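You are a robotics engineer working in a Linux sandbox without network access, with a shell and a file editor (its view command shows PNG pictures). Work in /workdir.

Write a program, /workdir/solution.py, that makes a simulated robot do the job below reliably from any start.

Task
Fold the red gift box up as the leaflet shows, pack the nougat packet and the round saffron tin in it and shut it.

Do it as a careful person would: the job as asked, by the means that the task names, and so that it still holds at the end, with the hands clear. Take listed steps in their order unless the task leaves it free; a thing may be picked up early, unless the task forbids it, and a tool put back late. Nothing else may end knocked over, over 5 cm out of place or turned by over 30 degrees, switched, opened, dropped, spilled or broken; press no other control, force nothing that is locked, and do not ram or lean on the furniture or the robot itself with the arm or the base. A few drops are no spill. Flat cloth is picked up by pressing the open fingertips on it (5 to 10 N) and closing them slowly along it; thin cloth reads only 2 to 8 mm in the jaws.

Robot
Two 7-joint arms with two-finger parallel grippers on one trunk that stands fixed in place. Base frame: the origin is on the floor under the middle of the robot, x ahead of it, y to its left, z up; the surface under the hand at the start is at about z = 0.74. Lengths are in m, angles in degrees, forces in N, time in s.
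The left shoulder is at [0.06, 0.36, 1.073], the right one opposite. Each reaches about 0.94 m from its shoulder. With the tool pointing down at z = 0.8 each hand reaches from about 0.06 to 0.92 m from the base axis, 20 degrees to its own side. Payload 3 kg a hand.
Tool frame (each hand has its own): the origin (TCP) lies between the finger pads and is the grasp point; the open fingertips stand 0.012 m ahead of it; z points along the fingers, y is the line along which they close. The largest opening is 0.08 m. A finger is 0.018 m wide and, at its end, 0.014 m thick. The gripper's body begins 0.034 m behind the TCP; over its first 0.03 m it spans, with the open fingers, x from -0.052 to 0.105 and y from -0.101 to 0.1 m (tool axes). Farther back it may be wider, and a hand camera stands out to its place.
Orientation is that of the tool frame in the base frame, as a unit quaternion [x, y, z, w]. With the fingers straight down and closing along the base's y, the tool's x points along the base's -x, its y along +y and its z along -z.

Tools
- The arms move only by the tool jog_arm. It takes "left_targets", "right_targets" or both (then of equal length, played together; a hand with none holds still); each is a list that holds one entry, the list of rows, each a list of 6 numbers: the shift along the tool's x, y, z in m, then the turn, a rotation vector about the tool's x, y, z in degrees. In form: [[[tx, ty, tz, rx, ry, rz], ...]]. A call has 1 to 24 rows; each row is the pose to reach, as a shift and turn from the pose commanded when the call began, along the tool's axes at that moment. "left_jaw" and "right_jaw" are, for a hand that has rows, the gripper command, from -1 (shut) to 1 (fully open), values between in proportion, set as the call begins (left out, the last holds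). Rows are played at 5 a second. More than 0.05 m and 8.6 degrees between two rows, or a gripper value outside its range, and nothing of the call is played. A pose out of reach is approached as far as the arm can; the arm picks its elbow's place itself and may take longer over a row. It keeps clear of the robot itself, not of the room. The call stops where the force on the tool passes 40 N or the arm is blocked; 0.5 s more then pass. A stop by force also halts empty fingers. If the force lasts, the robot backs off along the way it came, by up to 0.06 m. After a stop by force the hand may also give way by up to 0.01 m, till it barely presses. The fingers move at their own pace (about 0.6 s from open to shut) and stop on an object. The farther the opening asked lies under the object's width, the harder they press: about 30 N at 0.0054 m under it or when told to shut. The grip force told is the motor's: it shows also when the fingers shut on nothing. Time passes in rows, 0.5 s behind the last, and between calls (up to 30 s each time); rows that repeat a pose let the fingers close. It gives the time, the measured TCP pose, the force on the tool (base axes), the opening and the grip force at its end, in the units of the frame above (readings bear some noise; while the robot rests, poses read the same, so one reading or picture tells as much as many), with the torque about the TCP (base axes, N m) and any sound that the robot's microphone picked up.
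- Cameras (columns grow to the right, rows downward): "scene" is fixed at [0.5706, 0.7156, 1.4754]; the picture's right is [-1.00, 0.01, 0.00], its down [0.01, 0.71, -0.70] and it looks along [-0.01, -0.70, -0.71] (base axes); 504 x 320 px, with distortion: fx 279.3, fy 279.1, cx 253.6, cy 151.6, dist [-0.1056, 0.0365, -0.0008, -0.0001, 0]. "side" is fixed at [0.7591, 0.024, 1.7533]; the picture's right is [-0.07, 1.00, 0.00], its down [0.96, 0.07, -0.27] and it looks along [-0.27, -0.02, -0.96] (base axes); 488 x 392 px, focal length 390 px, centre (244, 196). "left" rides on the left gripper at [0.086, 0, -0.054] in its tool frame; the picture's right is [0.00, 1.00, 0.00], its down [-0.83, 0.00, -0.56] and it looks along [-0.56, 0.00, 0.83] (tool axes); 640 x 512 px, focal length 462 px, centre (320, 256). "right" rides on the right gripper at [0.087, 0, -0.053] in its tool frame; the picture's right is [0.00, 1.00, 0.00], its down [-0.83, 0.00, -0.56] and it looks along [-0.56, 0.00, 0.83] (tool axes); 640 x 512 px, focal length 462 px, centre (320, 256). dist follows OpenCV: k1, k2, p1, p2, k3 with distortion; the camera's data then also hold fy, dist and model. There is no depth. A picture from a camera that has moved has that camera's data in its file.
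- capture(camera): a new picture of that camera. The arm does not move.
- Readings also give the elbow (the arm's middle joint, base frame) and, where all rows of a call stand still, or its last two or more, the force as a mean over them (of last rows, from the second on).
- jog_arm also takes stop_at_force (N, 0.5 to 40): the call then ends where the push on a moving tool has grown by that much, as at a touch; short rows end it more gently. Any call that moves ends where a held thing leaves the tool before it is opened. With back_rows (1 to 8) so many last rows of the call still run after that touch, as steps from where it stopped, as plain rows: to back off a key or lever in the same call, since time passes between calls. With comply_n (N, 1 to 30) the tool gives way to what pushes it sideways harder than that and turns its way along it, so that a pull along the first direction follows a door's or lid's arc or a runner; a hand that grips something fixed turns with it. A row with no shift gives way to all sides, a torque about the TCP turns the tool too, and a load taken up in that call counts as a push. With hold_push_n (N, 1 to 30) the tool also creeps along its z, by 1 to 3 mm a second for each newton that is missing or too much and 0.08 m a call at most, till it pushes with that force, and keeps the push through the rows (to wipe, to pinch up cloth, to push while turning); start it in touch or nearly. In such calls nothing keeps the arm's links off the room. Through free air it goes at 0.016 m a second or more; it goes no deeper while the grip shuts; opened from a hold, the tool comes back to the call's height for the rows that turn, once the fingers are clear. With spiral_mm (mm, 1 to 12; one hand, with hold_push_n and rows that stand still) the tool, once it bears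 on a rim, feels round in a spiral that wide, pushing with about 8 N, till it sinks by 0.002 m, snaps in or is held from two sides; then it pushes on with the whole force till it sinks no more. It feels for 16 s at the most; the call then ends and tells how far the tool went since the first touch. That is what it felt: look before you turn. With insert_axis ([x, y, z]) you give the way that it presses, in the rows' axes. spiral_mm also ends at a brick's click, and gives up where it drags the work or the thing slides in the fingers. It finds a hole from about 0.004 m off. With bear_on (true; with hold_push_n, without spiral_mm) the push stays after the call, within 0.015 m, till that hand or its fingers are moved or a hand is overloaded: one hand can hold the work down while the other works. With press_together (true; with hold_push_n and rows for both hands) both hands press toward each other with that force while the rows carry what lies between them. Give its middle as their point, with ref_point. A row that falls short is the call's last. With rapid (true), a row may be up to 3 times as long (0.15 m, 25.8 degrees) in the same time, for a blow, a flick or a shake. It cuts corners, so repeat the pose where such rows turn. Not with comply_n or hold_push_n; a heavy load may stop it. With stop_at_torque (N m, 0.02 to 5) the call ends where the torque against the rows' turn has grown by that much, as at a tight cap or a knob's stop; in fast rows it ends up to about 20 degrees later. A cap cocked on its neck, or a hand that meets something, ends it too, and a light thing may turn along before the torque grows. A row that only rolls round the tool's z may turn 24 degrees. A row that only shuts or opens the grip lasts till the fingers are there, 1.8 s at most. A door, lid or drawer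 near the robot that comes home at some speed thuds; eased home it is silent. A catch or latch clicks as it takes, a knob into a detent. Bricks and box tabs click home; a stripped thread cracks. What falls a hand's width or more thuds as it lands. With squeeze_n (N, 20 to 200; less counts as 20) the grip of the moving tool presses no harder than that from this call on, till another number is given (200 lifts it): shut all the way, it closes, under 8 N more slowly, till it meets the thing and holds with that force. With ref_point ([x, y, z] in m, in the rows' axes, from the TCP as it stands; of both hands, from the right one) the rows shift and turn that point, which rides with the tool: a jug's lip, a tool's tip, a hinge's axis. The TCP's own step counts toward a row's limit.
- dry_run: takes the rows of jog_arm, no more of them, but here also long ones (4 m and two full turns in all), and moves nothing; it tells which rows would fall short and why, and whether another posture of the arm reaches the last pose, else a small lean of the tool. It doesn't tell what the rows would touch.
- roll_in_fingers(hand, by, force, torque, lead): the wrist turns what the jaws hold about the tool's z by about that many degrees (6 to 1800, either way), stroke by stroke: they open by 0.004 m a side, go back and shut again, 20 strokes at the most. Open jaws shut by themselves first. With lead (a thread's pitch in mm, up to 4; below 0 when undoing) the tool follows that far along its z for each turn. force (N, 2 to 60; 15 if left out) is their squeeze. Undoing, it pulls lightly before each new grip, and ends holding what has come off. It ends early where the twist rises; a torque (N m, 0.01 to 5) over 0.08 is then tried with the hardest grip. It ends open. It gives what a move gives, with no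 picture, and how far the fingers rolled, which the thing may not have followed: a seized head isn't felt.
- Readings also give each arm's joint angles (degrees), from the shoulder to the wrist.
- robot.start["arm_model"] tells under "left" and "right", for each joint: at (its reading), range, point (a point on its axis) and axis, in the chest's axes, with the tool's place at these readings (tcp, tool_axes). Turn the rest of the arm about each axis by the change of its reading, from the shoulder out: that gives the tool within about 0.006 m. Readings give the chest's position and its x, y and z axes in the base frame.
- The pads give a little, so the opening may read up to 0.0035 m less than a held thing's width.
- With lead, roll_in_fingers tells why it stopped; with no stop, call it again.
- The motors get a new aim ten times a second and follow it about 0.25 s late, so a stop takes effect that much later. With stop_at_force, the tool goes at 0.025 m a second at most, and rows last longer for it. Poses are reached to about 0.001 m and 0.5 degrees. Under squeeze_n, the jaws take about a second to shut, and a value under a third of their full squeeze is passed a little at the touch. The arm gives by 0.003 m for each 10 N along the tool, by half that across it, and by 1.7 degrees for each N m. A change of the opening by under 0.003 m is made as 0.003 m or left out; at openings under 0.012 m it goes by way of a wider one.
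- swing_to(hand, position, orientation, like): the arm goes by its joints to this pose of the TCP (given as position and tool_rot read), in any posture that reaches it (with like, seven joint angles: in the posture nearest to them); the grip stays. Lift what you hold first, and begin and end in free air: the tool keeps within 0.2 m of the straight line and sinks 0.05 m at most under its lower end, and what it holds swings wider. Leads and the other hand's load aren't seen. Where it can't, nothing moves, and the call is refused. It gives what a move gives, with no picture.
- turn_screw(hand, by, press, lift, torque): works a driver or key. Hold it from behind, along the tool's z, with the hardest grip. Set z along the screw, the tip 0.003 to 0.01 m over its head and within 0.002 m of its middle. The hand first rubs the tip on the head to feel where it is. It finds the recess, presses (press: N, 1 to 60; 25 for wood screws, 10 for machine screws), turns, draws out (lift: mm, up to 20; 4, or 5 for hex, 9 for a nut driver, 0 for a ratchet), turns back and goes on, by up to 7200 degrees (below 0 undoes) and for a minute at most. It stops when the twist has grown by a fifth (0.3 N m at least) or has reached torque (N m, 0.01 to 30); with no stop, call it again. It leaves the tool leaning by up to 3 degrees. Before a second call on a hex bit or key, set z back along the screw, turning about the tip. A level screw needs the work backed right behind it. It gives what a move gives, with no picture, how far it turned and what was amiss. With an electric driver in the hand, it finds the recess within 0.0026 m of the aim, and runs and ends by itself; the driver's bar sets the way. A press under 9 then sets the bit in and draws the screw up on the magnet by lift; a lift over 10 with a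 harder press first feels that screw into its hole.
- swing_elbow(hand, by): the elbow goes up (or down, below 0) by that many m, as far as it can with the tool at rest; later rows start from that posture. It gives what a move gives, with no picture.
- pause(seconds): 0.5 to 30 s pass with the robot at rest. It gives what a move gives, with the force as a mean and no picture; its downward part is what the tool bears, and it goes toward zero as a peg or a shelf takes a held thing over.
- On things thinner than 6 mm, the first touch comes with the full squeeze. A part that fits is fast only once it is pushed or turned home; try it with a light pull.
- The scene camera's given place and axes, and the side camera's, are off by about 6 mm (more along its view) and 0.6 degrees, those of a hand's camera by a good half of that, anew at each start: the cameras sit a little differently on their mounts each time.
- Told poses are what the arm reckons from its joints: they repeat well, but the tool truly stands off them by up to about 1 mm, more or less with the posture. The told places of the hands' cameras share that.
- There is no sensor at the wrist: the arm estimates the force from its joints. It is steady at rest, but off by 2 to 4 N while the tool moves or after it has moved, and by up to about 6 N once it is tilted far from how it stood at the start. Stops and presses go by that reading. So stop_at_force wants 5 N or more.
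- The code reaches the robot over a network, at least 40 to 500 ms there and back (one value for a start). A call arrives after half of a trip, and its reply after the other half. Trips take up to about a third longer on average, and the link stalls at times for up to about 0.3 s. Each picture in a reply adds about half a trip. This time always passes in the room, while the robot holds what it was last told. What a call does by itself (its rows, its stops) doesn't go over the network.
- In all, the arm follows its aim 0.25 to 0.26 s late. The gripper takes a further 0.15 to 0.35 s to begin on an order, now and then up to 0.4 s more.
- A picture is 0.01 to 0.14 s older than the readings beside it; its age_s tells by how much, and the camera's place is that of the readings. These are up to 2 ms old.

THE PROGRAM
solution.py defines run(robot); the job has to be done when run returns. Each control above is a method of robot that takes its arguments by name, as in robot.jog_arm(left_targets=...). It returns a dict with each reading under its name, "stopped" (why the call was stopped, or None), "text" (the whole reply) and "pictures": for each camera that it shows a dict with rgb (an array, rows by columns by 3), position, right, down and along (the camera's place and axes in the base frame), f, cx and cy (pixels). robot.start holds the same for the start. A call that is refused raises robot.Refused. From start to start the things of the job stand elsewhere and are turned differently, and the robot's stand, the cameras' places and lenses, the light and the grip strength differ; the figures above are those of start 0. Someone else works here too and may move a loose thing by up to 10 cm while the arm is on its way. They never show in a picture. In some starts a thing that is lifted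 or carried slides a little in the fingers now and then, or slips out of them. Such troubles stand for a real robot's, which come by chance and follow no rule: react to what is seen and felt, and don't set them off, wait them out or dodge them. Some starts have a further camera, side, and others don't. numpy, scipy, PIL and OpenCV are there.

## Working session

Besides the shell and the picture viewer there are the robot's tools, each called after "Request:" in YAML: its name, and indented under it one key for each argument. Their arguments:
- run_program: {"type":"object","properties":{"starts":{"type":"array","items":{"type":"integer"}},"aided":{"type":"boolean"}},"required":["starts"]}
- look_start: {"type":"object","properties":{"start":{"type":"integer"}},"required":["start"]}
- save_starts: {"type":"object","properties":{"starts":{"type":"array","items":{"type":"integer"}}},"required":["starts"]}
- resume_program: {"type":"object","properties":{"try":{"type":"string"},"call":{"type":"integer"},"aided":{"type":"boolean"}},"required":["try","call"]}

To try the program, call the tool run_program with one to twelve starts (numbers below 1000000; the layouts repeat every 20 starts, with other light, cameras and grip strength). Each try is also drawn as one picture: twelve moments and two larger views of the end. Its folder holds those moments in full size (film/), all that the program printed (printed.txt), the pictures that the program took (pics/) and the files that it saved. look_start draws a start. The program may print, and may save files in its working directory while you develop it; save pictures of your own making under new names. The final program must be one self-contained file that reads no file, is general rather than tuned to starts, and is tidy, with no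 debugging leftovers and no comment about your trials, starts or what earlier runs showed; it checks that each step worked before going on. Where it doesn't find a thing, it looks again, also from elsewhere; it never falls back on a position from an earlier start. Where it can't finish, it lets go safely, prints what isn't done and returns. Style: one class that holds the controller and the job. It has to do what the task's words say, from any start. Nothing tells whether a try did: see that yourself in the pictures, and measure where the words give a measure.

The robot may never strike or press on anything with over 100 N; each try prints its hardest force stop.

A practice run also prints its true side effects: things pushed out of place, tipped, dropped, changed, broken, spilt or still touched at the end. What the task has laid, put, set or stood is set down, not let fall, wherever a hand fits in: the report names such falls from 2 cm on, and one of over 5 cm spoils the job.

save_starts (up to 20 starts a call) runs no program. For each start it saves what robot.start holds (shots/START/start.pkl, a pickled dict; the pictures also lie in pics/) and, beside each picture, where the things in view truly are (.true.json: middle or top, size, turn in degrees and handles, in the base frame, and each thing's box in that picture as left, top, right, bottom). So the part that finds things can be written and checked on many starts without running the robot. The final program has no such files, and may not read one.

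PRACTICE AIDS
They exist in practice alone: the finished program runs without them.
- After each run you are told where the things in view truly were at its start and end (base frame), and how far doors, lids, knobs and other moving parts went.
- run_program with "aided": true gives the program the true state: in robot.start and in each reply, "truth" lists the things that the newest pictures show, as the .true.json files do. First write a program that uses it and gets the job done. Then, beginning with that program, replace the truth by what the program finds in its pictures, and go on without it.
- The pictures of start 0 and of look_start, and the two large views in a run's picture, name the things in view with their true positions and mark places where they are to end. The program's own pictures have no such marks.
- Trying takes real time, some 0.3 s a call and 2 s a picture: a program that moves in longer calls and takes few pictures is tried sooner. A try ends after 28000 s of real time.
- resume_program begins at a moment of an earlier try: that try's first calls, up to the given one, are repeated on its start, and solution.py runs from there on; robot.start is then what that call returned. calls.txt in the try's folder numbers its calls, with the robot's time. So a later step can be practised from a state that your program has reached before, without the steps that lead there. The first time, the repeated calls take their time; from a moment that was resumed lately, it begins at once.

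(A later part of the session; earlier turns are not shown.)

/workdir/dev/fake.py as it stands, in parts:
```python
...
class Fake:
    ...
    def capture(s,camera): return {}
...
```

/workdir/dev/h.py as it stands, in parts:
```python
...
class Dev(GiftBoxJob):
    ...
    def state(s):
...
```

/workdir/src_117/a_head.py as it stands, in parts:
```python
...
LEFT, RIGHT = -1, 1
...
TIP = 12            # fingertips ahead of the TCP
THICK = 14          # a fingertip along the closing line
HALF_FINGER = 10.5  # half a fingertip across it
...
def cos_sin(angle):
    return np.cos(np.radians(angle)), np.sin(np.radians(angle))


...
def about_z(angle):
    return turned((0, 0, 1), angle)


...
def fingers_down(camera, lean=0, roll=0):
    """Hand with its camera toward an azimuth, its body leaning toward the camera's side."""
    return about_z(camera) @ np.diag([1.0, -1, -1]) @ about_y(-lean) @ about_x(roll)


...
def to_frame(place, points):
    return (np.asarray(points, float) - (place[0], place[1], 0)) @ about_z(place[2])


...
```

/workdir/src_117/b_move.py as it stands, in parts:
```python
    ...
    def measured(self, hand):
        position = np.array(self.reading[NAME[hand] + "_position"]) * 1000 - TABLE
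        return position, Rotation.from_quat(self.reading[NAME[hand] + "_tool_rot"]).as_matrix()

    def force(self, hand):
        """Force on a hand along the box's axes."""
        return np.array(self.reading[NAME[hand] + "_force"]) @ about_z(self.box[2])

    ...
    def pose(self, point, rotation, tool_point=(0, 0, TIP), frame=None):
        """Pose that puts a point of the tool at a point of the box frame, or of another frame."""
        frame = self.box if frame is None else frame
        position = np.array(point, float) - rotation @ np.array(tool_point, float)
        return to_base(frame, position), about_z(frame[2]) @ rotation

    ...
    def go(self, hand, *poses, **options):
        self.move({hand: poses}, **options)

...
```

```bash
cd /workdir; cat src/a_head.py src/b_move.py
```

```text
"""Folds the red gift box, packs the nougat packet and the saffron tin in it and shuts it.

Lengths are in mm, angles in degrees, heights above the table. The box frame has its origin under
the middle of the box's base, x toward the right side wall and y toward the lid. A side of the box
and the hand that works there share one name, LEFT or RIGHT, which is also the sign of its x.
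A place is (x, y, yaw) in the base frame, a pose is (position, rotation matrix) in the base frame.
"""
import re
from collections import namedtuple
from contextlib import suppress
from functools import partial

import cv2
import numpy as np
from scipy.ndimage import binary_opening, map_coordinates
from scipy.optimize import least_squares
from scipy.spatial.transform import Rotation

LEFT, RIGHT = -1, 1
NAME = {LEFT: "left", RIGHT: "right"}
TABLE = np.array([0, 0, 740])
DOWN = (0, 0, -1)
SHOULDER = {LEFT: (60, 360), RIGHT: (60, -360)}

TIP = 12            # fingertips ahead of the TCP
THICK = 14          # a fingertip along the closing line
HALF_FINGER = 10.5  # half a fingertip across it

# Places where both arms reach the box well, and a posture for each arm to start folding from.
FOR_LONG_WALLS = (450, 238, -38)
FOR_EARS = (555, 275, -85)
FOR_RIGHT_WALL = (500, 315, -78)
FOR_PACKING = (490, 210, -90)
OFF_THE_GIFTS = (435, 298, -90)
POSTURE = {LEFT: (93, -63, -85, 136, -65, 76, 90), RIGHT: (28, 25, 20, 110, -15, 46, -85)}

# The gift board lies to the right of this y. The leaflet is looked for on this grid of the table.
RIGHT_LIMIT = 70
AHEAD, ACROSS = np.arange(600, 801, 5), np.arange(40, 600, 5)
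# The outermost points of an upright hand, and of the hands at work on the long walls and the ears.
AROUND_HAND = np.array([(108, 0, 50), (-108, 0, 50), (0, 108, 46), (0, -108, 46)])
AROUND_LONG_WALLS = ((286, 22, 8), (15, 406, 54))
AROUND_EARS = ((286, 22, 8), (215, 162, 50), (180, 162, 50), (-180, 162, 50))

# The flat blank: right half of its outline, anticlockwise from the front wall's notch.
CARD = 2
HALF_OUTLINE = ((0, -106.5), (11, -118), (84.5, -118), (111, -115), (135.5, -101), (135.5, -58),
                (149.5, -57), (149.5, -54), (213.8, -51.5), (213.8, 51.5), (149.5, 54), (149.5, 57),
                (135.5, 58), (135.5, 101), (111, 115), (84.5, 116.5), (80.5, 120), (91.5, 123.5),
                (103.5, 131), (115, 142.5), (132, 167), (132, 204.5), (78.5, 224), (73.8, 231),
                (73.8, 264.5), (67.5, 279.5), (53, 285))
OUTLINE = np.array(HALF_OUTLINE + tuple((-x, y) for x, y in HALF_OUTLINE[:0:-1]))
# A strip along the foot of the finished box, at its front and right.
FOOT = np.array([(-87, -57), (87, -57), (87, 57), (67, 57), (67, -37), (-87, -37)])
# Pairs of inner corners of the blank, as spots for the left and the right fingertips.
CAGES = (((-146.5, 72), (146.5, -72)), ((-85, 242), (146.5, -73)), ((-146.5, -72), (146.5, 72)),
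         ((-146.5, -73), (85, 242)), ((-126, 129), (126, 129)))
CAGES += tuple(cage[::-1] for cage in CAGES)


class Trouble(Exception):
    """A step did not go as it should."""


class Stopped(Trouble):
    """A hand has met something that stopped it."""


class Slipped(Trouble):
    """What was carried has left the fingers."""


def cos_sin(angle):
    return np.cos(np.radians(angle)), np.sin(np.radians(angle))


def turned(axis, angle):
    return Rotation.from_rotvec(np.multiply(axis, angle), degrees=True).as_matrix()


def about_x(angle):
    return turned((1, 0, 0), angle)


def about_y(angle):
    return turned((0, 1, 0), angle)


def about_z(angle):
    return turned((0, 0, 1), angle)


def wrapped(angle):
    return (angle + 180) % 360 - 180


def fingers_down(camera, lean=0, roll=0):
    """Hand with its camera toward an azimuth, its body leaning toward the camera's side."""
    return about_z(camera) @ np.diag([1.0, -1, -1]) @ about_y(-lean) @ about_x(roll)


def mirrored(side, camera, lean=0):
    """fingers_down as given for the right side, or its mirror image on the left."""
    return fingers_down(camera if side == RIGHT else 180 - camera, lean)


def to_base(place, points):
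    return np.asarray(points, float) @ about_z(place[2]).T + (place[0], place[1], 0)


def to_frame(place, points):
    return (np.asarray(points, float) - (place[0], place[1], 0)) @ about_z(place[2])


def at_height(points, z):
    points = np.asarray(points, float)
    return np.concatenate([points, np.full(points.shape[:-1] + (1,), float(z))], axis=-1)


def grid(xs, ys, zs):
    """Points at all combinations of these coordinates, each a number or a sequence."""
    return np.stack(np.meshgrid(xs, ys, zs, indexing="ij"), axis=-1).astype(float)


def edge_samples(polygon):
    """Rows (x, y, normal x, normal y) along the sides of an anticlockwise polygon."""
    samples = []
    for a, b in zip(polygon, np.roll(polygon, -1, axis=0)):
        length = np.linalg.norm(b - a)
        along = (b - a) / length
        samples += [(*(a + s * along), along[1], -along[0]) for s in np.arange(7, length - 6, 4)]
    return np.array(samples)


# Edges that stand out against the mat: of the blank but for its white tabs, of its side panels
# alone, and of the foot of the finished box at its front and right.
BLANK_EDGES = np.array([e for e in edge_samples(OUTLINE) if abs(e[0]) < 213 or abs(e[1]) < 16])
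PANEL_EDGES = BLANK_EDGES[np.abs(BLANK_EDGES[:, 0]) > 150]
FOOT_EDGES = np.array([e for e in edge_samples(FOOT) if e[2] > e[3]])


def nougat_print(along, across):
    """1 on the green strips of the packet's top, -1 on the white label between them."""
    return (np.abs(along) < 42) * ((np.abs(np.abs(across) - 21.7) < 2.8) * 1 - (np.abs(across) < 18))


def tin_print(along, across):
    """-1 on the gold ring of the tin's lid, 1 on the red on both sides of it."""
    off = np.abs(np.hypot(along, across) - 21.1)
    return (np.abs(off - 2.1) < 0.6) * 1 - (off < 0.6)


# A gift is known by the print on its top. The hand takes it off_middle toward the front wall and
# lets it go over its slot in the box, as low as the gripper's body can get between the walls.
Gift = namedtuple("Gift", "name width height tint pattern contrast yaws off_middle slot roll tips_z")
NOUGAT = Gift("nougat packet", 50, 20, "greenness", nougat_print, 0.1, range(90, 270, 3),
              10, (-31, 5), 6, 16)
TIN = Gift("saffron tin", 51, 18, "redness", tin_print, 0.22, (180,),
           0, (29, -3), -3, 25.5)
BOARD = 9


class GiftBoxJob:
    """The controller of both arms and the job that they do."""

    def __init__(self, robot):
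        self.robot = robot
        self.reading = robot.start
        self.aim = {hand: self.measured(hand) for hand in NAME}
        self.mount_error = {}
        self.box = None
        self.leaflet = None
        self.clicks = 0

    # ---- Moving ----

    def measured(self, hand):
        position = np.array(self.reading[NAME[hand] + "_position"]) * 1000 - TABLE
        return position, Rotation.from_quat(self.reading[NAME[hand] + "_tool_rot"]).as_matrix()

    def force(self, hand):
        """Force on a hand along the box's axes."""
        return np.array(self.reading[NAME[hand] + "_force"]) @ about_z(self.box[2])

    def opening(self, hand):
        return self.reading[NAME[hand] + "_grip_width"] * 1000

    def pose(self, point, rotation, tool_point=(0, 0, TIP), frame=None):
        """Pose that puts a point of the tool at a point of the box frame, or of another frame."""
        frame = self.box if frame is None else frame
        position = np.array(point, float) - rotation @ np.array(tool_point, float)
        return to_base(frame, position), about_z(frame[2]) @ rotation

    def touching(self, point, rotation, toward):
        """Pose that puts the edge of the shut fingertips that leads along toward at a point."""
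        lead = np.clip(6 * rotation.T @ toward, -1, 1)
        return self.pose(point, rotation, (HALF_FINGER * lead[0], THICK * lead[1], TIP))

    def shifted(self, hand, shift):
        """The hand's present aim, shifted along the box's axes."""
        position, rotation = self.aim[hand]
        return position + about_z(self.box[2]) @ shift, rotation

    def rows_through(self, ways, step, turn):
        """Cuts each hand's way into as many rows as the longest needs."""
        rows = {hand: [] for hand in ways}
        starts = {hand: self.aim[hand] for hand in ways}
        for goals in zip(*ways.values()):
            goals = dict(zip(ways, goals))
            shifts = {h: goals[h][0] - starts[h][0] for h in ways}
            spins = {h: Rotation.from_matrix(starts[h][1].T @ goals[h][1]).as_rotvec(degrees=True)
                     for h in ways}
            size = max(max(np.linalg.norm(shifts[h]) / step, np.linalg.norm(spins[h]) / turn)
                       for h in ways)
            count = max(1, int(np.ceil(size - 1e-6)))
            for share in np.arange(1, count + 1) / count:
                for h in ways:
                    rows[h].append((starts[h][0] + share * shifts[h],
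                                    starts[h][1] @ turned(spins[h], share)))
            starts = goals
        return rows

    def order(self, control, busy, **arguments):
        """Runs a control of the robot and tells why it stopped, if it did.

        A stop takes the pressure off a hand that was holding the box, so that hand presses again.
        """
        self.reading = control(**arguments)
        self.clicks += self.reading["text"].count("click")
        stop = self.reading["stopped"]
        if stop:
            meant, self.aim = self.aim, {hand: self.measured(hand) for hand in NAME}
            for idle in NAME.keys() - busy:
                if np.linalg.norm(meant[idle][0] - self.aim[idle][0]) > 1.5:
                    self.go(idle, meant[idle], step=1.5, jolts=0)
        return stop

    def move(self, ways, step=40, turn=8, jaw=None, carrying=False, jolts=1, **options):
        """Takes hands through their poses; step and turn are the most that one row may cover.

        Card that slides between the jaws or snaps past a finger stops a call too. The move goes on
        after the first, unless something is carried, and after the second so many jolts.
        """
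        rows = self.rows_through(ways, step, turn)
        while any(rows.values()):
            call = dict(options)
            for hand, poses in rows.items():
                position, rotation = self.aim[hand]
                call[NAME[hand] + "_targets"] = [[
                    ((p - position) @ rotation / 1000).tolist()
                    + Rotation.from_matrix(rotation.T @ r).as_rotvec(degrees=True).tolist()
                    for p, r in poses[:24]]]
                if jaw is not None:
                    call[NAME[hand] + "_jaw"] = float(np.clip(jaw / 40 - 1, -1, 1))
            stop = self.order(self.robot.jog_arm, rows.keys(), **call)
            if not stop:
                self.aim.update({hand: poses[:24][-1] for hand, poses in rows.items()})
                rows = {hand: poses[24:] for hand, poses in rows.items()}
                if "out of reach" in self.reading["text"]:
                    raise Trouble("a pose is out of reach")
                continue
            row = re.search(r"row (\d+)", stop)
            played = int(row.group(1)) if row else 1
            if "left the tool" in stop:
                if carrying:
                    raise Slipped(stop)
            elif jolts and not carrying and "stop_at_force" not in options:
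                jolts, played = jolts - 1, played - 1
            else:
                raise Stopped(stop)
            rows = self.rows_through({hand: poses[played:] for hand, poses in rows.items()}, step, turn)

    def go(self, hand, *poses, **options):
        self.move({hand: poses}, **options)

    def set_jaw(self, hand, jaw, rows=3, **options):
        self.go(hand, *[self.aim[hand]] * rows, jaw=jaw, **options)

    def wait(self, seconds):
        self.order(self.robot.pause, (), seconds=seconds)

    def swing(self, hand, pose, posture=None):
        """Goes to a pose by the joints, which also makes it the pose that later rows start from."""
        like = list(posture or self.reading[NAME[hand] + "_joint angles"])
        for _ in range(2):
            stop = self.order(self.robot.swing_to, {hand}, hand=NAME[hand], like=like,
                              position=((pose[0] + TABLE) / 1000).tolist(),
                              orientation=Rotation.from_matrix(pose[1]).as_quat().tolist())
            if not stop:
                self.aim[hand] = pose
                return
        raise Stopped(stop)

    def set_elbow(self, hand):
        """Brings the elbow to the height at which the wrist has room for the folds."""
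        for _ in range(2):
            rise = float((1.21 if hand == LEFT else 1.25) - self.reading[NAME[hand] + "_elbow"][2])
            if abs(rise) < 0.015 or not self.order(self.robot.swing_elbow, {hand}, hand=NAME[hand], by=rise):
                return

    def press(self, hand, pose_at, newtons):
        """Lowers a hand from just above a surface till it bears on it with about that force."""
        free, depth = self.force(hand)[2], 4
        for _ in range(5):
            self.go(hand, pose_at(-depth), step=1.5)
            missing = newtons - (self.force(hand)[2] - free)
            if missing < 2.5:
                return
            depth += min(6, missing / 2.3)
        raise Trouble("nothing to press on")

    def feel_mat(self, hand, pose):
        """Touches the mat from just above a pose on it; returns how far above that pose it is free."""
        with suppress(Stopped):
            self.go(hand, (pose[0] - (0, 0, 1.5), pose[1]), step=1.2, jolts=0)
        return self.measured(hand)[0][2] - pose[0][2] + 0.3

    def rise(self, hand, z, **options):
        """Takes a hand straight up to at least this height."""
        position, rotation = self.aim[hand]
        self.go(hand, (at_height(position[:2], max(z, position[2])), rotation), step=25, **options)

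    def insist(self, hand, act, worked, complaint):
        """Has a hand do something till the check after it says that it has worked."""
        for _ in range(3):
            try:
                act()
            except Stopped:
                self.rise(hand, 120)
            if worked():
                return
        raise Trouble(complaint)
```

```bash
cd /workdir; cat src/c_see.py
```

```text
    # ---- Seeing ----

    @staticmethod
    def as_view(camera, picture):
        """A picture with its camera's data, and where it shows red card and green mat."""
        rgb = cv2.GaussianBlur(picture["rgb"].astype(np.float32), (0, 0), 0.8) + 8
        red, green, blue = np.log(rgb).transpose(2, 0, 1)
        mat = (red - green < -0.03) & (green - (red + blue) / 2 > 0.07)
        return dict(picture, camera=camera, smooth=rgb, card=red - green > 0.42, mat=mat,
                    redness=red - green, greenness=np.maximum(green - np.maximum(red, blue), 0),
                    position=np.array(picture["position"]) * 1000 - TABLE,
                    axes=np.array([picture["right"], picture["down"], picture["along"]]).T)

    def look(self, *cameras):
        """Views of the given hands or fixed cameras, taken once the arms have come to rest."""
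        self.wait(0.7)
        views = []
        for camera in cameras:
            name = NAME.get(camera, camera)
            picture = self.robot.capture(camera=name)["pictures"][name]
            views.append(self.as_view(name, picture))
        return views

    def optics(self, view, errors=None):
        """The camera's place and axes, put right by what is known of its mount's error."""
        error = (self.mount_error if errors is None else errors).get(view["camera"], np.zeros(6))
        return view["position"] + view["axes"] @ error[:3], view["axes"] @ turned(error[3:], 1)

    def project(self, view, points):
        """Pixels of points in the base frame; far outside the picture where out of view."""
        position, axes = self.optics(view)
        x, y, depth = np.moveaxis((points - position) @ axes, -1, 0)
        x, y = x / np.maximum(depth, 1e-3), y / np.maximum(depth, 1e-3)
        r2 = np.minimum(x * x + y * y, 2)
        k1, k2 = view.get("dist", (0, 0))[:2]
        scale = 1 + k1 * r2 + k2 * r2 * r2
        return np.stack([view["cx"] + view["f"] * x * scale,
                         view["cy"] + view.get("fy", view["f"]) * y * scale], axis=-1)

    def on_plane(self, view, pixels, z, errors=None):
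        """Points at height z that a hand's camera shows at these pixels."""
        position, axes = self.optics(view, errors)
        rays = at_height((pixels - (view["cx"], view["cy"])) / view["f"], 1) @ axes.T
        return position + rays * (z - position[2]) / rays[..., 2:]

    def sample(self, view, image, points, outside=0.0):
        column, row = np.moveaxis(self.project(view, points) - 0.5, -1, 0)
        return map_coordinates(image.astype(np.float32), [row, column], order=1, cval=outside)

    def search(self, views, outline, border, yaws):
        """How well card fills an outline on the table with mat along its border, and where best."""
        def cells(points, yaw):
            return (to_base((reach, reach, yaw), at_height(points, 0))[:, :2] / cell).round().astype(np.int32)

        cell, reach = 5, 320
        xs, ys = np.arange(0, 1100, cell), np.arange(-600, 900, cell)
        table = at_height(np.stack(np.meshgrid(xs, ys), axis=-1), CARD)
        evidence = np.clip(sum(self.sample(v, v["card"] * 1.0 - v["mat"], table) for v in views), -1, 1)
        best = (-np.inf, None)
        for yaw in yaws:
            shape = np.zeros((2 * reach // cell + 1,) * 2, np.float32)
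            cv2.polylines(shape, [cells(border, yaw)], False, -1, 9)
            cv2.fillPoly(shape, [cells(outline, yaw)], 1)
            score = cv2.matchTemplate(evidence, shape, cv2.TM_CCORR) / np.abs(shape).sum()
            row, column = np.unravel_index(score.argmax(), score.shape)
            if score.max() > best[0]:
                best = (score.max(), (xs[column] + reach, ys[row] + reach, yaw))
        return best

    def find_edges(self, view, points, normals, z, reach):
        """Pixels where card gives way to mat, within reach of the expected edge points."""
        offsets = np.linspace(-reach, reach, 33)
        lines = to_base(self.box, at_height(points[:, None] + normals[:, None] * offsets[:, None], z))
        card, mat = (self.sample(view, view[kind], lines) for kind in ("card", "mat"))
        pixels = np.linalg.norm(np.diff(self.project(view, lines[:, [0, -1]]), axis=1)[:, 0], axis=1)
        unclear = (1 - card - mat).mean(axis=1)
        clear = (card[:, :3].min(axis=1) > 0.9) & (mat[:, -3:].min(axis=1) > 0.9) \
            & (unclear * pixels < 4 + pixels / reach)
        redness = self.sample(view, view["smooth"][..., 0] - view["smooth"][..., 1], lines[clear])
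        inner, outer = redness[:, :3].mean(axis=1), redness[:, -3:].mean(axis=1)
        share = (redness > (inner + outer)[:, None] / 2).mean(axis=1)
        edges = points[clear] + normals[clear] * (2 * share[:, None] - 1) * reach
        return clear, self.project(view, to_base(self.box, at_height(edges, z)))

    def fit_box(self, views, edges, z=CARD, reaches=(14, 7, 4), calibrate=False):
        """Moves the box's place onto the edges in view; returns how many edge points agree.

        With calibrate, the views of one camera from several sides also give its mount's error.
        """
        points, normals = edges[:, :2], edges[:, 2:]
        cameras = sorted({view["camera"] for view in views}) if calibrate else []
        spread = np.tile([2.5, 2.5, 2.5, 0.3, 0.3, 0.3], len(cameras))
        before = np.array(self.box, float)

        def errors_of(unknowns):
            return dict(self.mount_error, **dict(zip(cameras, unknowns[3:].reshape(-1, 6))))

        def misfit(unknowns, found):
            gaps = [((to_frame(unknowns[:3], self.on_plane(view, pixels, z, errors_of(unknowns)))
                      [:, :2] - points[clear]) * normals[clear]).sum(axis=1)
                    for view, (clear, pixels) in zip(views, found)]
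            return np.concatenate([(unknowns[:3] - before) / 20, unknowns[3:] / spread] + gaps)

        unknowns = np.concatenate([before] + [self.mount_error.get(c, np.zeros(6)) for c in cameras])
        for reach in reaches:
            found = [self.find_edges(view, points, normals, z, reach) for view in views]
            fit = least_squares(misfit, unknowns, args=(found,), loss="soft_l1", f_scale=1.0)
            unknowns = fit.x
            self.box, self.mount_error = tuple(unknowns[:3]), errors_of(unknowns)
        return int((np.abs(fit.fun[len(unknowns):]) < (1.5 if self.mount_error else 4)).sum())

    def refit(self, edges=PANEL_EDGES, hands=(LEFT, RIGHT), z=CARD):
        """Corrects the box's place by what the hands see, if that is enough; returns their views."""
        before, views = self.box, self.look(*hands)
        if self.fit_box(views, edges, z, reaches=(12, 6, 3)) < 15:
            self.box = before
        return dict(zip(hands, views))

    def shows(self, view, points):
        """How much of card, and of mat, a picture shows at each of these points of the box frame."""
        return [self.sample(view, view[kind], to_base(self.box, points)) for kind in ("card", "mat")]

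    def bare(self, hand, points):
        """Whether a hand sees the mat, not card, at these points of the box frame."""
        card, mat = self.shows(*self.look(hand), points)
        return mat.mean() > 2 * card.mean()

    def spot(self, view, gift, middle, reach, floors):
        """Contrast and place of a gift's print near a point, as it lies at one of these heights.

        The contrast is that of the print's weaker half, so that a lone edge does not pass for it.
        """
        def match(tint, pattern):
            weights = pattern / np.where(pattern > 0, (pattern > 0).sum(), (pattern < 0).sum())
            return cv2.matchTemplate(tint, weights.astype(np.float32), cv2.TM_CCORR)

        cell = 0.7
        steps = np.arange(-reach - 50, reach + 50, cell)
        plane = np.stack(np.meshgrid(middle[0] + steps, middle[1] + steps), axis=-1)
        patch = at_height(np.stack(np.meshgrid(*[np.arange(-70, 71) * cell] * 2), axis=-1), 0)
        found = []
        for floor in floors:
            tint = self.sample(view, view[gift.tint], at_height(plane, floor + gift.height))
            for yaw in gift.yaws:
                along, across, _ = np.moveaxis(patch @ about_z(yaw), -1, 0)
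                pattern = gift.pattern(along, across)
                one, other = (match(tint, pattern * half) for half in (across > 0, across < 0))
                row, column = peak = np.unravel_index((one + other).argmax(), one.shape)
                found.append((one[peak] + other[peak], min(one[peak], other[peak]),
                              (*plane[row + 70, column + 70], yaw)))
        return max(found)[1:]
```

```bash
cd /workdir; cat tmp/harness_stub.py; ls dev; cat dev/harness.py | head -150; cat src/j_job.py
```

```text
import sys; sys.path.insert(0,"/workdir")
from dev.h import *
def run(robot): Dev(robot).whole()
__pycache__
build.py
dry.py
fake.py
geom.py
h.py
kin.py
l2.sh
lg.sh
lib.py
ops.py
out.sh
show.py
vis.py
    # ---- The job ----

    def begin_box(self):
        """Fetches the blank and folds its front wall, starting anew if the blank has shifted."""
        for _ in range(3):
            self.fetch_blank()
            upright = {hand: (self.aim[hand], self.reading[NAME[hand] + "_joint angles"]) for hand in NAME}
            try:
                self.pin_blank()
                self.fold_front_wall()
                return
            except Trouble as trouble:
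                print(f"Looking again: {trouble}")
            self.go(RIGHT, self.shifted(RIGHT, (0, -40, 20)), self.shifted(RIGHT, (0, -50, 120)))
            self.rise(LEFT, 200)
            for hand in (RIGHT, LEFT):
                self.swing(hand, *upright[hand])
        raise Trouble("the front wall does not come up")

    def fold_back_wall(self):
        self.raise_back_wall()
        self.crease_back_wall()

    def fold_all_ears(self):
        self.turn_for_ears()
        self.fold_ears(LEFT)
        self.fold_ears(RIGHT)
        self.straighten_walls()

    def clear_hands(self):
        """Lets go of whatever card the hands hold and lifts them off the box."""
        for hand in NAME:
            with suppress(Trouble, self.robot.Refused):
                self.set_jaw(hand, self.opening(hand) + 30, rows=4)
                self.rise(hand, 250)

    def work(self):
        steps = (("fold up the front wall", self.begin_box),
                 ("fold up the back wall", self.fold_back_wall),
                 ("fold in the ears", self.fold_all_ears),
                 ("fold and lock the left wall", self.fold_left_wall),
                 ("fold and lock the right wall", self.fold_right_wall),
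                 ("pack the nougat packet", partial(self.pack, NOUGAT)),
                 ("pack the saffron tin", partial(self.pack, TIN)),
                 ("fold the wings of the lid", self.fold_wings),
                 ("shut the lid", self.shut_box))
        for number, (_, step) in enumerate(steps):
            try:
                step()
            except (Trouble, self.robot.Refused) as trouble:
                print(f"Stopped: {trouble}. Not done: {'; '.join(what for what, _ in steps[number:])}.")
                break
        else:
            print("The box is folded, packed and shut.")
        self.clear_hands()


def run(robot):
    GiftBoxJob(robot).work()cat: dev/harness.py: No such file or directory
```

```bash
cd /workdir; cat src/g_sides.py; cat tmp/trk.py; cat tmp/l.sh
```

```text
    # ---- Side walls ----

    def click_tabs(self, hand):
        """Presses on a doubled side wall with the palm till it clicks, or gives way under the palm.

        The jaws draw the tabs over their slots while little load is on them, and let the inner
        half slide down once it bears the whole push.
        """
        before, top = self.clicks, self.measured(hand)[0][2]
        for push in (28, 28, 30, 30, 32, 32):
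            for jaw, newtons in ((4, 0), (None, push), (None, push), (8, 0), (None, push), (None, 5)):
                if self.clicks > before or self.measured(hand)[0][2] < top - 9:
                    return
                with suppress(Stopped):
                    load = dict(hold_push_n=newtons, bear_on=True) if newtons else {}
                    self.set_jaw(hand, jaw, rows=8, jolts=0, **load)

    def fold_side_wall(self, hand):
        """Raises a side panel, rolls its inner half over the ears and clicks its tabs home."""
        rotation = fingers_down(-90)

        def finger(x, z, jaw=0, y=-3):
            return self.pose((hand * x, y, z), rotation, (0, hand * (THICK + jaw / 2), TIP))

        def curling(outer, inner, jaw):
            x, z = ((86, 1) + 61.5 * np.array(cos_sin(outer)) + 5 * np.array(cos_sin(outer + inner / 2))
                    + 38 * np.array(cos_sin(outer + inner)) + cos_sin(outer + inner - 90))
            return finger(x, z, jaw)

        def astride(x, z):
            return self.pose((hand * x, -3, z), rotation)

        self.go(hand, finger(220, 130, y=-20), jaw=0)
        self.refit(PANEL_EDGES[PANEL_EDGES[:, 0] * hand > 0])
        self.go(hand, finger(220, 60, y=-20))
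        if hand == LEFT:
            self.set_elbow(hand)
        self.lift_edge(hand, rotation, (hand * 150, -20), (hand, 0), 62, top=80)
        for jaw, angles in ((0, ((5, 78), (20, 70), (30, 66), (40, 62))), (14, ((50, 60),)),
                            (28, ((62, 58),)), (42, ((75, 60),)), (52, ((88, 68), (90, 80), (90, 90)))):
            self.go(hand, *[curling(outer, inner, jaw) for outer, inner in angles], jaw=jaw, step=12)
        for angle in (10, 35, 55, 70, 82):
            c, s = cos_sin(angle)
            jaw = 7.5 + 44 * c
            self.go(hand, *[astride(88 - jaw / 2, max(65 - 46 * s, 21))] * 2, jaw=jaw, step=8,
                    squeeze_n=20)
        self.go(hand, *[astride(84.5, 21)] * 4, jaw=7.5)
        self.click_tabs(hand)
        self.go(hand, *[astride(84, 21)] * 4, astride(84, 125), jaw=24)
        self.swing(hand, self.pose((hand * 170, -40, 140), rotation))

    def lock_side_wall(self, hand):
        before = self.clicks
        self.insist(hand, partial(self.fold_side_wall, hand), lambda: self.clicks > before,
                    "the tabs of a side wall do not click in")

    def fold_left_wall(self):
        self.stop_pressing(RIGHT)
        self.refit()
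        self.pinch_front(RIGHT)
        self.lock_side_wall(LEFT)

    def fold_right_wall(self):
        self.pinch_front(LEFT)
        self.release_front(RIGHT)
        self.slide_by_front(FOR_RIGHT_WALL)
        self.set_elbow(LEFT)
        self.lock_side_wall(RIGHT)
        self.slide_by_front(FOR_PACKING)
        self.release_front(LEFT)

import sys,glob,json,pickle; sys.path.insert(0,'/workdir')
from job import *
from PIL import Image
np.set_printoptions(precision=1,suppress=True)
j=GiftBoxJob.__new__(GiftBoxJob); j.mount_error=pickle.load(open(sorted(glob.glob('runs/119_start307/state_*.pkl'))[-1],'rb'))['mount_error']
pics=sorted([p for p in glob.glob('runs/118_start307/pics/*.png') if '/000_' not in p],key=lambda p:int(p.split('/')[-1].split('_')[0]))
caps=[l.split() for l in open('runs/118_start307/calls.txt') if 'capture' in l]
for c,p in list(zip(caps,pics))[-22:]:
    pic=json.load(open(p[:-4]+'.json')); print(c[0],c[1],p.split('/')[-1],np.array(pic['position'])*1000-TABLE)
#!/bin/bash
W=${W:-260} /workdir/dev/lg.sh $1 $2 $3 "${4:-pause|feel_edge}" | sed -E 's/LFe=90 |LBe=90 |RFe=90 |RBe=90 |tuck=[0-9] |Lo=90 Lt=[0-9]+ Li=[0-9]+ //g; s/; the commanded pose is now the measured one//; s/\(the readings are from after the stop\)//; s/the force on the tool passed its limit/LIMIT/'
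```

```bash
cd /workdir; cat dev/h.py; cat dev/lg.sh; cat src/d_fetch.py
```

```text
"""Practice harness: logs the job against the truth, saves states for resuming."""
import sys,pickle,glob,os,time,traceback
sys.path.insert(0,'/workdir')
import numpy as np
import job
from job import *
np.set_printoptions(precision=1,suppress=True,linewidth=220)
SHORT={'front wall':'F','back wall':'B','lid':'lid','tuck flap':'tuck','left front ear':'LFe','right front ear':'RFe','left back ear':'LBe','right back ear':'RBe','left outer wall':'Lo','left wall top':'Lt','left inner wall':'Li','right outer wall':'Ro','right wall top':'Rt','right inner wall':'Ri','left lid wing':'Lw','right lid wing':'Rw'}
class Spy:
    def __init__(s,r): s.r=r; s.start=r.start; s.n=0; s.truth={}; s.now={}; s.Refused=r.Refused; s.see(r.start); s.worst=[999,0,0]
    def see(s,r):
        if 'truth' in r: s.now={t['name']:t for t in r['truth']}; s.truth.update(s.now)
    def __getattr__(s,k):
        f=getattr(s.r,k)
        def g(**a):
            r=f(**a); s.n+=1; s.see(r); s.after(k,a,r); return r
        return g
class Dev(GiftBoxJob):
    verbose=True
    def __init__(s,robot,resume=None,at=None,box=None):
        spy=Spy(robot); spy.after=s.after; s.said=None; s.out=open('log.txt','w')
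        if resume:
            st=pickle.load(open('/workdir/runs/%03d_start%d/state_%03d.pkl'%resume,'rb')); s.__dict__.update(dict(clicks=0,leaflet=ACROSS*0+800),**st); s.robot=spy; spy.n=at or resume[2]
            if at: s.reading=robot.start; s.aim={h:s.measured(h) for h in NAME}; s.box=s.box if box is None else box
        else: super().__init__(spy)
    def log(s,*a): print(*a,file=s.out,flush=True)
    def say(s,*a): s.log(*a); print(*a)
    def state(s):
        b=s.robot.truth.get('red gift box'); o=''
        if b and s.box is not None:
            e=to_frame(s.box,np.array(b['centre'])*1000-TABLE); o='[%+.0f %+.0f %+.0f%s] '%(e[0],e[1],wrapped(b['yaw']-s.box[2]),' tilt%d'%b['tilt'] if b['tilt'] else '')
        for k,v in SHORT.items():
            t=s.robot.truth.get('red gift box '+k)
            if t and abs(t['now'])>2.5: o+='%s=%.0f '%(v,t['now'])
        for k in('nougat packet','round saffron tin'):
            t=s.robot.truth.get(k)
            if t and s.box is not None and getattr(s,'items',0): o+='%s%s%s '%(k[:3],to_frame(s.box,np.array(t['centre'])*1000-TABLE).round().astype(int),'tilt%d'%t['tilt'] if t.get('tilt') else '')
        return o
    def find_gift(s,g): s.items=1; return super().find_gift(g)
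    def spot(s,v,g,*a):
        r=super().spot(v,g,*a); t=s.robot.truth.get('round saffron tin' if g is TIN or g.name==TIN.name else g.name)
        s.log('   spot %.2f'%r[0],np.array(r[1]),t and np.array(t['centre'][:2])*1000-r[1][:2]); return r
    def after(s,k,a,r):
        f=sys._getframe(2); names=[]
        while f and len(names)<3:
            if f.f_code.co_filename.endswith('job.py') and f.f_code.co_name not in('order','move','go','set_jaw','look','wait','<listcomp>'): names.append('%s:%d'%(f.f_code.co_name,f.f_lineno))
            f=f.f_back
        o='#%d %s %s'%(s.robot.n,k[:5],names[0] if names else '')
        if k=='capture': o+=' '+a['camera']
        else:
            s.reading=r
            for h in NAME:
                if NAME[h]+'_targets' in a or a.get('hand')==NAME[h]:
                    q=r[NAME[h]+'_joint angles']; F=s.force(h) if s.box is not None else np.zeros(3)
                    o+=' | %s p%s F%s w%.0f q4 %.0f q6 %.0f q7 %.0f'%(NAME[h][0],to_frame((0,0,0) if s.box is None else s.box,s.measured(h)[0]).round().astype(int),F.round().astype(int),s.opening(h),q[3],q[5],q[6])
            for l in r['text'].split('\n'):
                if not l.startswith(('t:','left_','right_','chest','left joints','right joints','stops so far')): o+='\n   >> '+l[:250]
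            if r['stopped'] and 'left the tool' not in r['stopped']: print('STOP',s.robot.n,names,r['stopped'][:90])
        st=s.state()
        if st!=s.said: o+='\n      '+st
        s.said=st; s.log(o)
    def mark(s,tag):
        pickle.dump({k:v for k,v in s.__dict__.items() if k not in('robot','out')},open('state_%03d.pkl'%s.robot.n,'wb'))
        (s.say if tag=='end' else s.log)('== %d t%.0f %s %s'%(s.robot.n,s.reading['t'],tag,s.state()))
    def fit_box(s,*a,**k):
        n=super().fit_box(*a,**k); s.log('   fit',n,np.array(s.box),s.state()[:14],*['%s %s'%(c[0],np.r_[e[:3],e[3:]*10]) for c,e in s.mount_error.items() if k.get('calibrate')]); return n
    def locate_leaflet(s):
        super().locate_leaflet(); s.log('   leaflet',s.leaflet[::8].astype(int),'goal',s.route()[-1])
    def search(s,*a):
        r=super().search(*a); s.log('   match %.2f'%r[0]); return r
    def feel_edge(s,hand,finger,outward,expected):
        r=super().feel_edge(hand,finger,outward,expected); s.log('   felt %+.1f low %.1f'%(r[0]-expected,r[1]),s.state()[:14]); return r
    def shows(s,v,P):
        r=super().shows(v,P); s.log('   shows card %.2f mat %.2f edge %.2f'%(r[0].mean(),r[1].mean(),(1-r[0]-r[1]).max(axis=0).mean())); return r
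    def whole(s,skip=0):
        ok=s.steps(*['begin_box','raise_back_wall','crease_back_wall','turn_for_ears',('fold_ears',LEFT),('fold_ears',RIGHT),'straighten_walls','fold_left_wall','fold_right_wall',('pack',NOUGAT),('pack',TIN),'fold_wings','shut_box'][skip:])
        s.clear_hands(); s.mark('end')
    fine=()
    def move(s,ways,**k):
        f=sys._getframe(1)
        while f.f_code.co_name in('go','set_jaw'): f=f.f_back
        if f.f_code.co_name not in s.fine: return super().move(ways,**k)
        for ps in zip(*ways.values()): super().move({h:[p] for h,p in zip(ways,ps)},**k)
    def steps(s,*steps):
        for st in steps:
            name,*args=st if isinstance(st,tuple) else (st,)
            try: getattr(s,name)(*args)
            except Trouble as e: s.say('TROUBLE',name,e); return False
            s.mark(name+''.join(' %s'%(getattr(a,'name',a),) for a in args))
        return True
#!/bin/bash
# lg.sh RUN_START FROM TO [grep -v pattern]
r=${1%%_*}; s=${1#*_}
sed -E 's/jog_a //; s/ q4 [-0-9]+ q6 [-0-9]+ q7 [-0-9]+//g; s/LFe=(89|9[01]) RFe=(89|9[01]) LBe=90 RBe=90 Lo=90 Lt=(89|9[01]) Li=(89|9[01]) Ro=90 Rt=(89|9[01]) Ri=(89|9[01])//; s/F=(89|9[01]) B=(89|9[01])//' /workdir/runs/$(printf %03d $r)_start$s/log.txt | paste -sd' ' | sed 's/  */ /g; s/ #/\n#/g; s/ == [^#]*/\n/g' | awk -v a=$2 -v b=$3 '{n=substr($1,2)+0} n>=a&&n<=b' | grep -v -E "${4:-zzzz}" | sed -E 's/ \| / /g; s/\[ /[/g; s/captu //' | cut -c1-${W:-150}
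    # ---- Bringing the flat blank to where both arms reach it ----

    def hover(self, goals):
        """Takes upright hands to poses in free air, turning each the way its wrist allows."""
        def azimuth(rotation):
            return (np.degrees(np.arctan2(rotation[1, 0], rotation[0, 0])) - 45) % 360 + 45

        self.move({hand: [((self.aim[hand][0] + position) / 2,
                           fingers_down((azimuth(self.aim[hand][1]) + azimuth(rotation)) / 2)),
                          (position, rotation)]
                   for hand, (position, rotation) in goals.items()}, jaw=0)

    def locate_blank(self):
        """Finds the flat blank, looking again from above where the first pictures are not enough."""
        for ahead, apart in ((None, None), (480, 220), (400, 380), (600, 300)):
            if ahead:
                self.hover({hand: (np.array([ahead, 60 - hand * apart, 340.0]),
                                   fingers_down(180 + 45 * hand)) for hand in NAME})
            views = self.look(LEFT, RIGHT, "scene")
            match, self.box = self.search(views, OUTLINE, [*OUTLINE, OUTLINE[0]], range(-180, 180, 3))
            if match > 0.45 and self.fit_box(views[:2], BLANK_EDGES) > 40:
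                return
        raise Trouble("the flat box is not to be seen")

    def locate_leaflet(self):
        """Notes for each y of ACROSS the x at which something other than the blank covers the mat."""
        self.hover({hand: (np.array([500, 280 - hand * 140, 340.0]), fingers_down(180)) for hand in NAME})
        table = grid(AHEAD, ACROSS, 0)[:, :, 0]
        mat = sum(self.sample(view, view["mat"], table) for view in self.look(LEFT, RIGHT))
        covered = (mat < 0.5).astype(np.uint8)
        blank = (to_base(self.box, at_height(OUTLINE, 0)) - table[0, 0])[:, 1::-1] / 5
        cv2.fillPoly(covered, [blank.round().astype(np.int32)], 0)
        covered = binary_opening(covered, np.ones((4, 4)))
        foot = np.where(covered.any(axis=0), AHEAD[covered.argmax(axis=0)] - 12, AHEAD[-1])
        self.leaflet = (foot + np.abs(ACROSS - ACROSS[:, None])).min(axis=1)

    def room(self, place, points):
        """How far in front of the leaflet's sloping face these points of a frame are, at the least."""
        x, y, z = to_base(place, points).T
        return (np.interp(y, ACROSS, self.leaflet) + 0.7 * z - x).min()

    def clear_of_leaflet(self, place, points):
        return place[0] - np.clip(15 - self.room(place, points), 0, 40), place[1], place[2]

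    def confirm_blank(self):
        known = np.array(self.box)
        if self.fit_box(self.look(LEFT, RIGHT), BLANK_EDGES) < 20 or np.abs(self.box - known).max() > 8:
            raise Trouble("the flat box is no longer where it was")

    def route(self):
        """Places that lead the blank to FOR_LONG_WALLS, clear of the leaflet and the board."""
        def excess(place):
            return np.array([max(0, 25 - self.room(place, corners)),
                             min(0, to_base(place, corners)[:, 1].min() - RIGHT_LIMIT), 0])

        start, corners = np.array(self.box), at_height(OUTLINE, 0)
        way = self.clear_of_leaflet(FOR_LONG_WALLS, AROUND_LONG_WALLS) - start
        way[2] = wrapped(way[2])
        count = int(max(np.hypot(*way[:2]) / 8, abs(way[2]) / 3)) + 1
        places = []
        for share in np.linspace(0, 1, count + 1):
            place = start + share * way
            allowed = np.abs(excess(start)) * max(0, 1 - 1.5 * share)
            places.append(place - excess(place) + np.clip(excess(place), -allowed, allowed))
        return places

    def strain(self, cage, place):
        """By how many mm the hands at a cage would be outside easy reach or too near the leaflet."""
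        spots = at_height(cage, 0)
        left, right = to_base(place, spots)[:, :2]
        slant = np.degrees(np.arctan2(abs(left[0] - right[0]), left[1] - right[1]))
        reach = np.linalg.norm(left - SHOULDER[LEFT]), np.linalg.norm(right - SHOULDER[RIGHT])
        room = min(self.room(place, spot + AROUND_HAND) for spot in spots)
        return max(360 - min(reach), max(reach) - 770, 350 - min(left[0], right[0]), 3 * (slant - 50),
                   8 * (15 - room))

    def plan_drag(self):
        """The cage that takes the blank farthest along its route, and that part of the route.

        The part is long enough to take up the play of the blank between the fingertips.
        """
        places = self.route()
        strains = np.array([[self.strain(cage, place) for place in places] for cage in CAGES])
        limit = max(0, strains.min(axis=0).max() + 10, strains[:, :4].max(axis=1).min())
        lengths = np.cumprod(strains <= limit, axis=1).sum(axis=1)
        best = max(range(len(CAGES)), key=lambda i: (lengths[i], -strains[i, :lengths[i] or 1].max()))
        return CAGES[best], places[:lengths[best]]

    def drag_blank(self):
        """Sets a fingertip into two opposite corners of the blank and slides it between them."""
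        cage, places = self.plan_drag()
        middle_yaw = places[len(places) // 2][2]
        turns = {hand: fingers_down(0 if abs(wrapped(middle_yaw - 235 - 25 * hand)) < 90 else 180)
                 for hand in NAME}
        low = dict.fromkeys(NAME, 0.0)

        def spots(*stations):
            ways = {hand: [] for hand in NAME}
            for hand, spot, other in zip(NAME, np.array(cage), np.array(cage[::-1])):
                for gap, z, frame in stations:
                    point = at_height(spot + gap * np.sign(spot - other), z + low[hand])
                    ways[hand].append(self.pose(point, turns[hand], frame=frame))
            return ways

        self.hover({hand: way[0] for hand, way in spots((8, 140, None)).items()})
        with suppress(Trouble):
            for height in (40, 6):
                self.confirm_blank()
                self.move(spots((8, height, None)), step=20, jolts=0)
            for first in range(0, len(places), 9):
                for hand, (pose,) in spots((1 if first else 8, 0, None)).items():
                    low[hand] += self.feel_mat(hand, pose)
                self.move(spots((1 if first else 8, 0, None)))
                stretch = places[first:first + 9]
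                self.move(spots(*[(1, 0, place) for place in stretch]), step=4.5, turn=5, jolts=2)
                self.box = tuple(stretch[-1])
        self.move({hand: [self.shifted(hand, (0, 0, z)) for z in (5, 160)] for hand in NAME}, jaw=0)

    def survey_blank(self):
        """Looks at the blank from three sides with each hand, for its place and the cameras'."""
        x, y = np.clip(self.box[:2], (420, 0), (570, 300))
        views = []
        for swivel in (-60, 0, 60):
            self.hover({LEFT: (np.array([x + 10, y + 135, 180]), fingers_down(160 + swivel)),
                        RIGHT: (np.array([x + 10, y - 135, 180]), fingers_down(260 - swivel))})
            views += self.look(LEFT, RIGHT)
        return self.fit_box(views, BLANK_EDGES, reaches=(14, 10, 7, 4), calibrate=True) > 300

    def fetch_blank(self):
        for attempt in range(10):
            self.mount_error = {}
            self.locate_blank()
            self.locate_leaflet()
            if self.survey_blank():
                off = self.box - self.route()[-1]
                if np.hypot(*off[:2]) < 15 + 2 * attempt and abs(off[2]) < 5 + attempt / 2:
                    return
                self.drag_blank()
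        raise Trouble("the flat box does not come to where both hands reach it")

    def pin_blank(self):
        """Takes up the posture for folding, with the left hand holding the base down."""
        self.swing(LEFT, self.pose((0, 60, 200), fingers_down(90, 20)), POSTURE[LEFT])
        self.swing(RIGHT, self.pose((27, -140, 200), fingers_down(0)), POSTURE[RIGHT])
        self.hold_base()
        self.go(RIGHT, self.pose((27, -138, 150), fingers_down(0)), jaw=0)
        self.confirm_blank()
```

```bash
cd /workdir; ls runs/119_start307/state_*; cat > solution.py <<'E'
import sys; sys.path.insert(0,"/workdir")
from dev.h import *
def run(robot):
    d=Dev(robot,resume=(119,307,int(sorted(glob.glob('/workdir/runs/119_start307/state_*.pkl'))[3][-7:-4])),at=172)
    hand=RIGHT
    def pushing(angle, gap=0, rise=0,frame=None):
        slant = np.interp(angle, (55, 105), (1, 0))
        z = np.interp(angle, (0, 30, 60), (17, 18, 22)) + rise
        radius, off = np.interp(angle, (90, 135), (39, 41)), 1 + gap
        c, s = cos_sin(angle)
        return d.pose((hand * (83.5 + radius * c + off * s), -60 + radius * s - off * c, z),
                         fingers_down(-90, 9 * slant, -15 * slant * hand),
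                         (-HALF_FINGER * np.clip((90 - angle) / 15, -1, 1), hand * THICK, TIP),frame)
    p0,r0=pushing(0,14,frame=(0,0,0)); p,r=d.measured(RIGHT)
    R=r@r0.T; yaw=np.degrees(np.arctan2(R[1,0],R[0,0])); xy=p-about_z(yaw)@p0
    d.box=(xy[0],xy[1],yaw); d.say('belief',np.array(d.box),d.state(),'left',to_frame(d.box,d.measured(LEFT)[0]),d.force(LEFT))
    for a in range(0,166,15):
        d.go(hand,pushing(a),step=10); d.say(a,d.force(RIGHT),d.force(LEFT))
        d.robot.capture(camera='scene'); d.say(d.state())
E
```

```text
runs/119_start307/state_089.pkl
runs/119_start307/state_126.pkl
runs/119_start307/state_133.pkl
runs/119_start307/state_143.pkl
runs/119_start307/state_168.pkl
runs/119_start307/state_194.pkl
runs/119_start307/state_206.pkl
runs/119_start307/state_255.pkl
runs/119_start307/state_305.pkl
runs/119_start307/state_376.pkl
runs/119_start307/state_402.pkl
runs/119_start307/state_441.pkl
runs/119_start307/state_482.pkl
runs/119_start307/state_486.pkl
```

Request:
resume_program:
  try: "118_start307"
  call: 172
  aided: true

```text
start 307: the program ran to its end; ended at 334 s after 24 calls; force stops 2, the hardest at 55 N; side effects: gift box flap is still touched; gift box left dust is still touched; picture: runs/120_start307/film.png
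truly, at the start (base frame, m): red gift box middle [0.511, 0.16, 0.741], turned -30.0 degrees; nougat packet middle [0.658, -0.121, 0.759], turned -120.0 degrees; red gift box inside top [0.513, 0.164, 0.742], turned -30.0 degrees; round saffron tin middle [0.571, -0.079, 0.758], turned -108.0 degrees; red gift box left back ear middle [0.46, 0.288, 0.741], turned to 0.0 degrees (shut 90.0, open 0.0); red gift box left outer wall middle [0.41, 0.219, 0.741], turned to -0.0 degrees (shut 90.0, open 0.0); red gift box left lid wing middle [0.511, 0.361, 0.741], turned to 0.0 degrees (shut 90.0, open 0.0); red gift box left wall top middle [0.381, 0.235, 0.741], turned to -0.0 degrees (shut 90.0, open 0.0); red gift box back wall middle [0.554, 0.236, 0.741], turned to -0.0 degrees (shut 90.0, open 0.0); red gift box left inner wall middle [0.352, 0.252, 0.741], turned to -0.0 degrees (shut 90.0, open 0.0); red gift box lid middle [0.597, 0.31, 0.741], turned to 0.0 degrees (shut 90.0, open 0.0); red gift box left front ear middle [0.375, 0.14, 0.741], turned to -0.0 degrees (shut 90.0, open 0.0); gift board middle [0.618, -0.102, 0.744], turned -116.0 degrees; red gift box tuck flap middle [0.639, 0.381, 0.741], turned to -0.0 degrees (shut 90.0, open 0.0); red gift box front wall middle [0.468, 0.085, 0.741], turned to 0.0 degrees (shut 90.0, open 0.0); red gift box right back ear middle [0.647, 0.18, 0.741], turned to 0.0 degrees (shut 90.0, open 0.0)
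truly, at the end (base frame, m): red gift box middle [0.464, 0.246, 0.741], turned -42.0 degrees; nougat packet middle [0.658, -0.121, 0.759], turned -120.0 degrees; red gift box inside top [0.467, 0.249, 0.742], turned -42.0 degrees; round saffron tin middle [0.571, -0.079, 0.758], turned -108.0 degrees; red gift box left lid wing middle [0.505, 0.442, 0.741], turned to 0.0 degrees (shut 90.0, open 0.0); red gift box right outer wall middle [0.551, 0.167, 0.741], turned to 0.0 degrees (shut 90.0, open 0.0); red gift box lid middle [0.58, 0.374, 0.741], turned to 0.0 degrees (shut 90.0, open 0.0); red gift box tuck flap middle [0.635, 0.436, 0.741], turned to 0.0 degrees (shut 90.0, open 0.0); red gift box right wall top middle [0.576, 0.145, 0.741], turned to -0.1 degrees (shut 90.0, open 0.0); red gift box right back ear middle [0.602, 0.237, 0.741], turned to 0.0 degrees (shut 90.0, open 0.0); red gift box right front ear middle [0.488, 0.11, 0.741], turned to 0.1 degrees (shut 90.0, open 0.0); red gift box back wall middle [0.522, 0.31, 0.741], turned to -0.0 degrees (shut 90.0, open 0.0); red gift box front wall middle [0.406, 0.181, 0.741], turned to 0.4 degrees (shut 90.0, open 0.0); red gift box right inner wall middle [0.6, 0.123, 0.741], turned to 0.1 degrees (shut 90.0, open 0.0); red gift box left back ear middle [0.441, 0.381, 0.741], turned to 0.0 degrees (shut 90.0, open 0.0); red gift box right lid wing middle [0.655, 0.308, 0.741], turned to 0.0 degrees (shut 90.0, open 0.0)
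truly, parts that move: red gift box left back ear turns from 90 (shut) to 0 (open) degrees: 0 at the start, 0 to 0 on the way, 0 at the end; red gift box left outer wall turns from 90 (shut) to 0 (open) degrees: -0 at the start, -0 to -0 on the way, 0 at the end; red gift box left lid wing turns from 90 (shut) to 0 (open) degrees: 0 at the start, 0 to 0 on the way, 0 at the end; red gift box left wall top turns from 90 (shut) to 0 (open) degrees: -0 at the start, -0 to -0 on the way, -0 at the end; red gift box back wall turns from 90 (shut) to 0 (open) degrees: -0 at the start, -0 to -0 on the way, -0 at the end; red gift box left inner wall turns from 90 (shut) to 0 (open) degrees: -0 at the start, -0 to -0 on the way, -0 at the end; red gift box lid turns from 90 (shut) to 0 (open) degrees: 0 at the start, 0 to 0 on the way, 0 at the end; red gift box left front ear turns from 90 (shut) to 0 (open) degrees: -0 at the start, -0 to -0 on the way, -0 at the end
belief [549.  267.2 -85.4] [+14 -86 +43]  left [-182.1   11.1   16.4] [ 0.4 -1.9  1.8]
0 [-1.  -0.3  1. ] [ 0.6 -1.2  0.4]
[+14 -86 +43] 
15 [-1.   0.1  0.1] [ 0.4 -1.3  1. ]
[+14 -86 +43] 
30 [-0.1 -0.2 -0.1] [ 0.3 -1.8  1.2]
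[+14 -86 +43] 
45 [-0.  -0.6  0.4] [ 0.2 -2.1  1.7]
[+14 -86 +43] 
60 [ 0.3 -0.3  1.1] [ 0.9 -1.1  1. ]
[+14 -86 +43] 
75 [-0.6 -0.1  0.7] [ 1.3 -0.9  1.4]
[+14 -86 +43] 
90 [ 0.8 -0.3 -0.4] [ 0.8 -1.4  1.2]
[+14 -86 +43] 
105 [-1.7 -1.1 -0.4] [ 0.4 -1.4  1.2]
[+14 -86 +43] 
120 [0.1 0.3 0.1] [ 0.4 -1.3  0.9]
[+14 -86 +43] 
135 [-0.4  0.5 -0.1] [ 0.5 -1.2  1. ]
[+14 -86 +43] 
150 [-0.8  0.9  0.1] [ 0.5 -1.2  1. ]
[+14 -86 +43] 
165 [-1.   1.  -0.5] [ 0.5 -0.9  0.9]
[+14 -86 +43]
```

```bash
cd /workdir; cp job.py solution.py; ls runs/118_start307/film; ls runs/118_start307/pics | tail -12
```

```text
00_0s.png
01_17s.png
02_45s.png
03_61s.png
04_88s.png
05_105s.png
06_138s.png
07_170s.png
08_223s.png
09_262s.png
10_334s.png
11_388s.png
211_left.json
211_left.png
212_right.json
212_right.png
216_left.json
216_left.png
217_right.json
217_right.png
225_left.json
225_left.png
226_right.json
226_right.png
```

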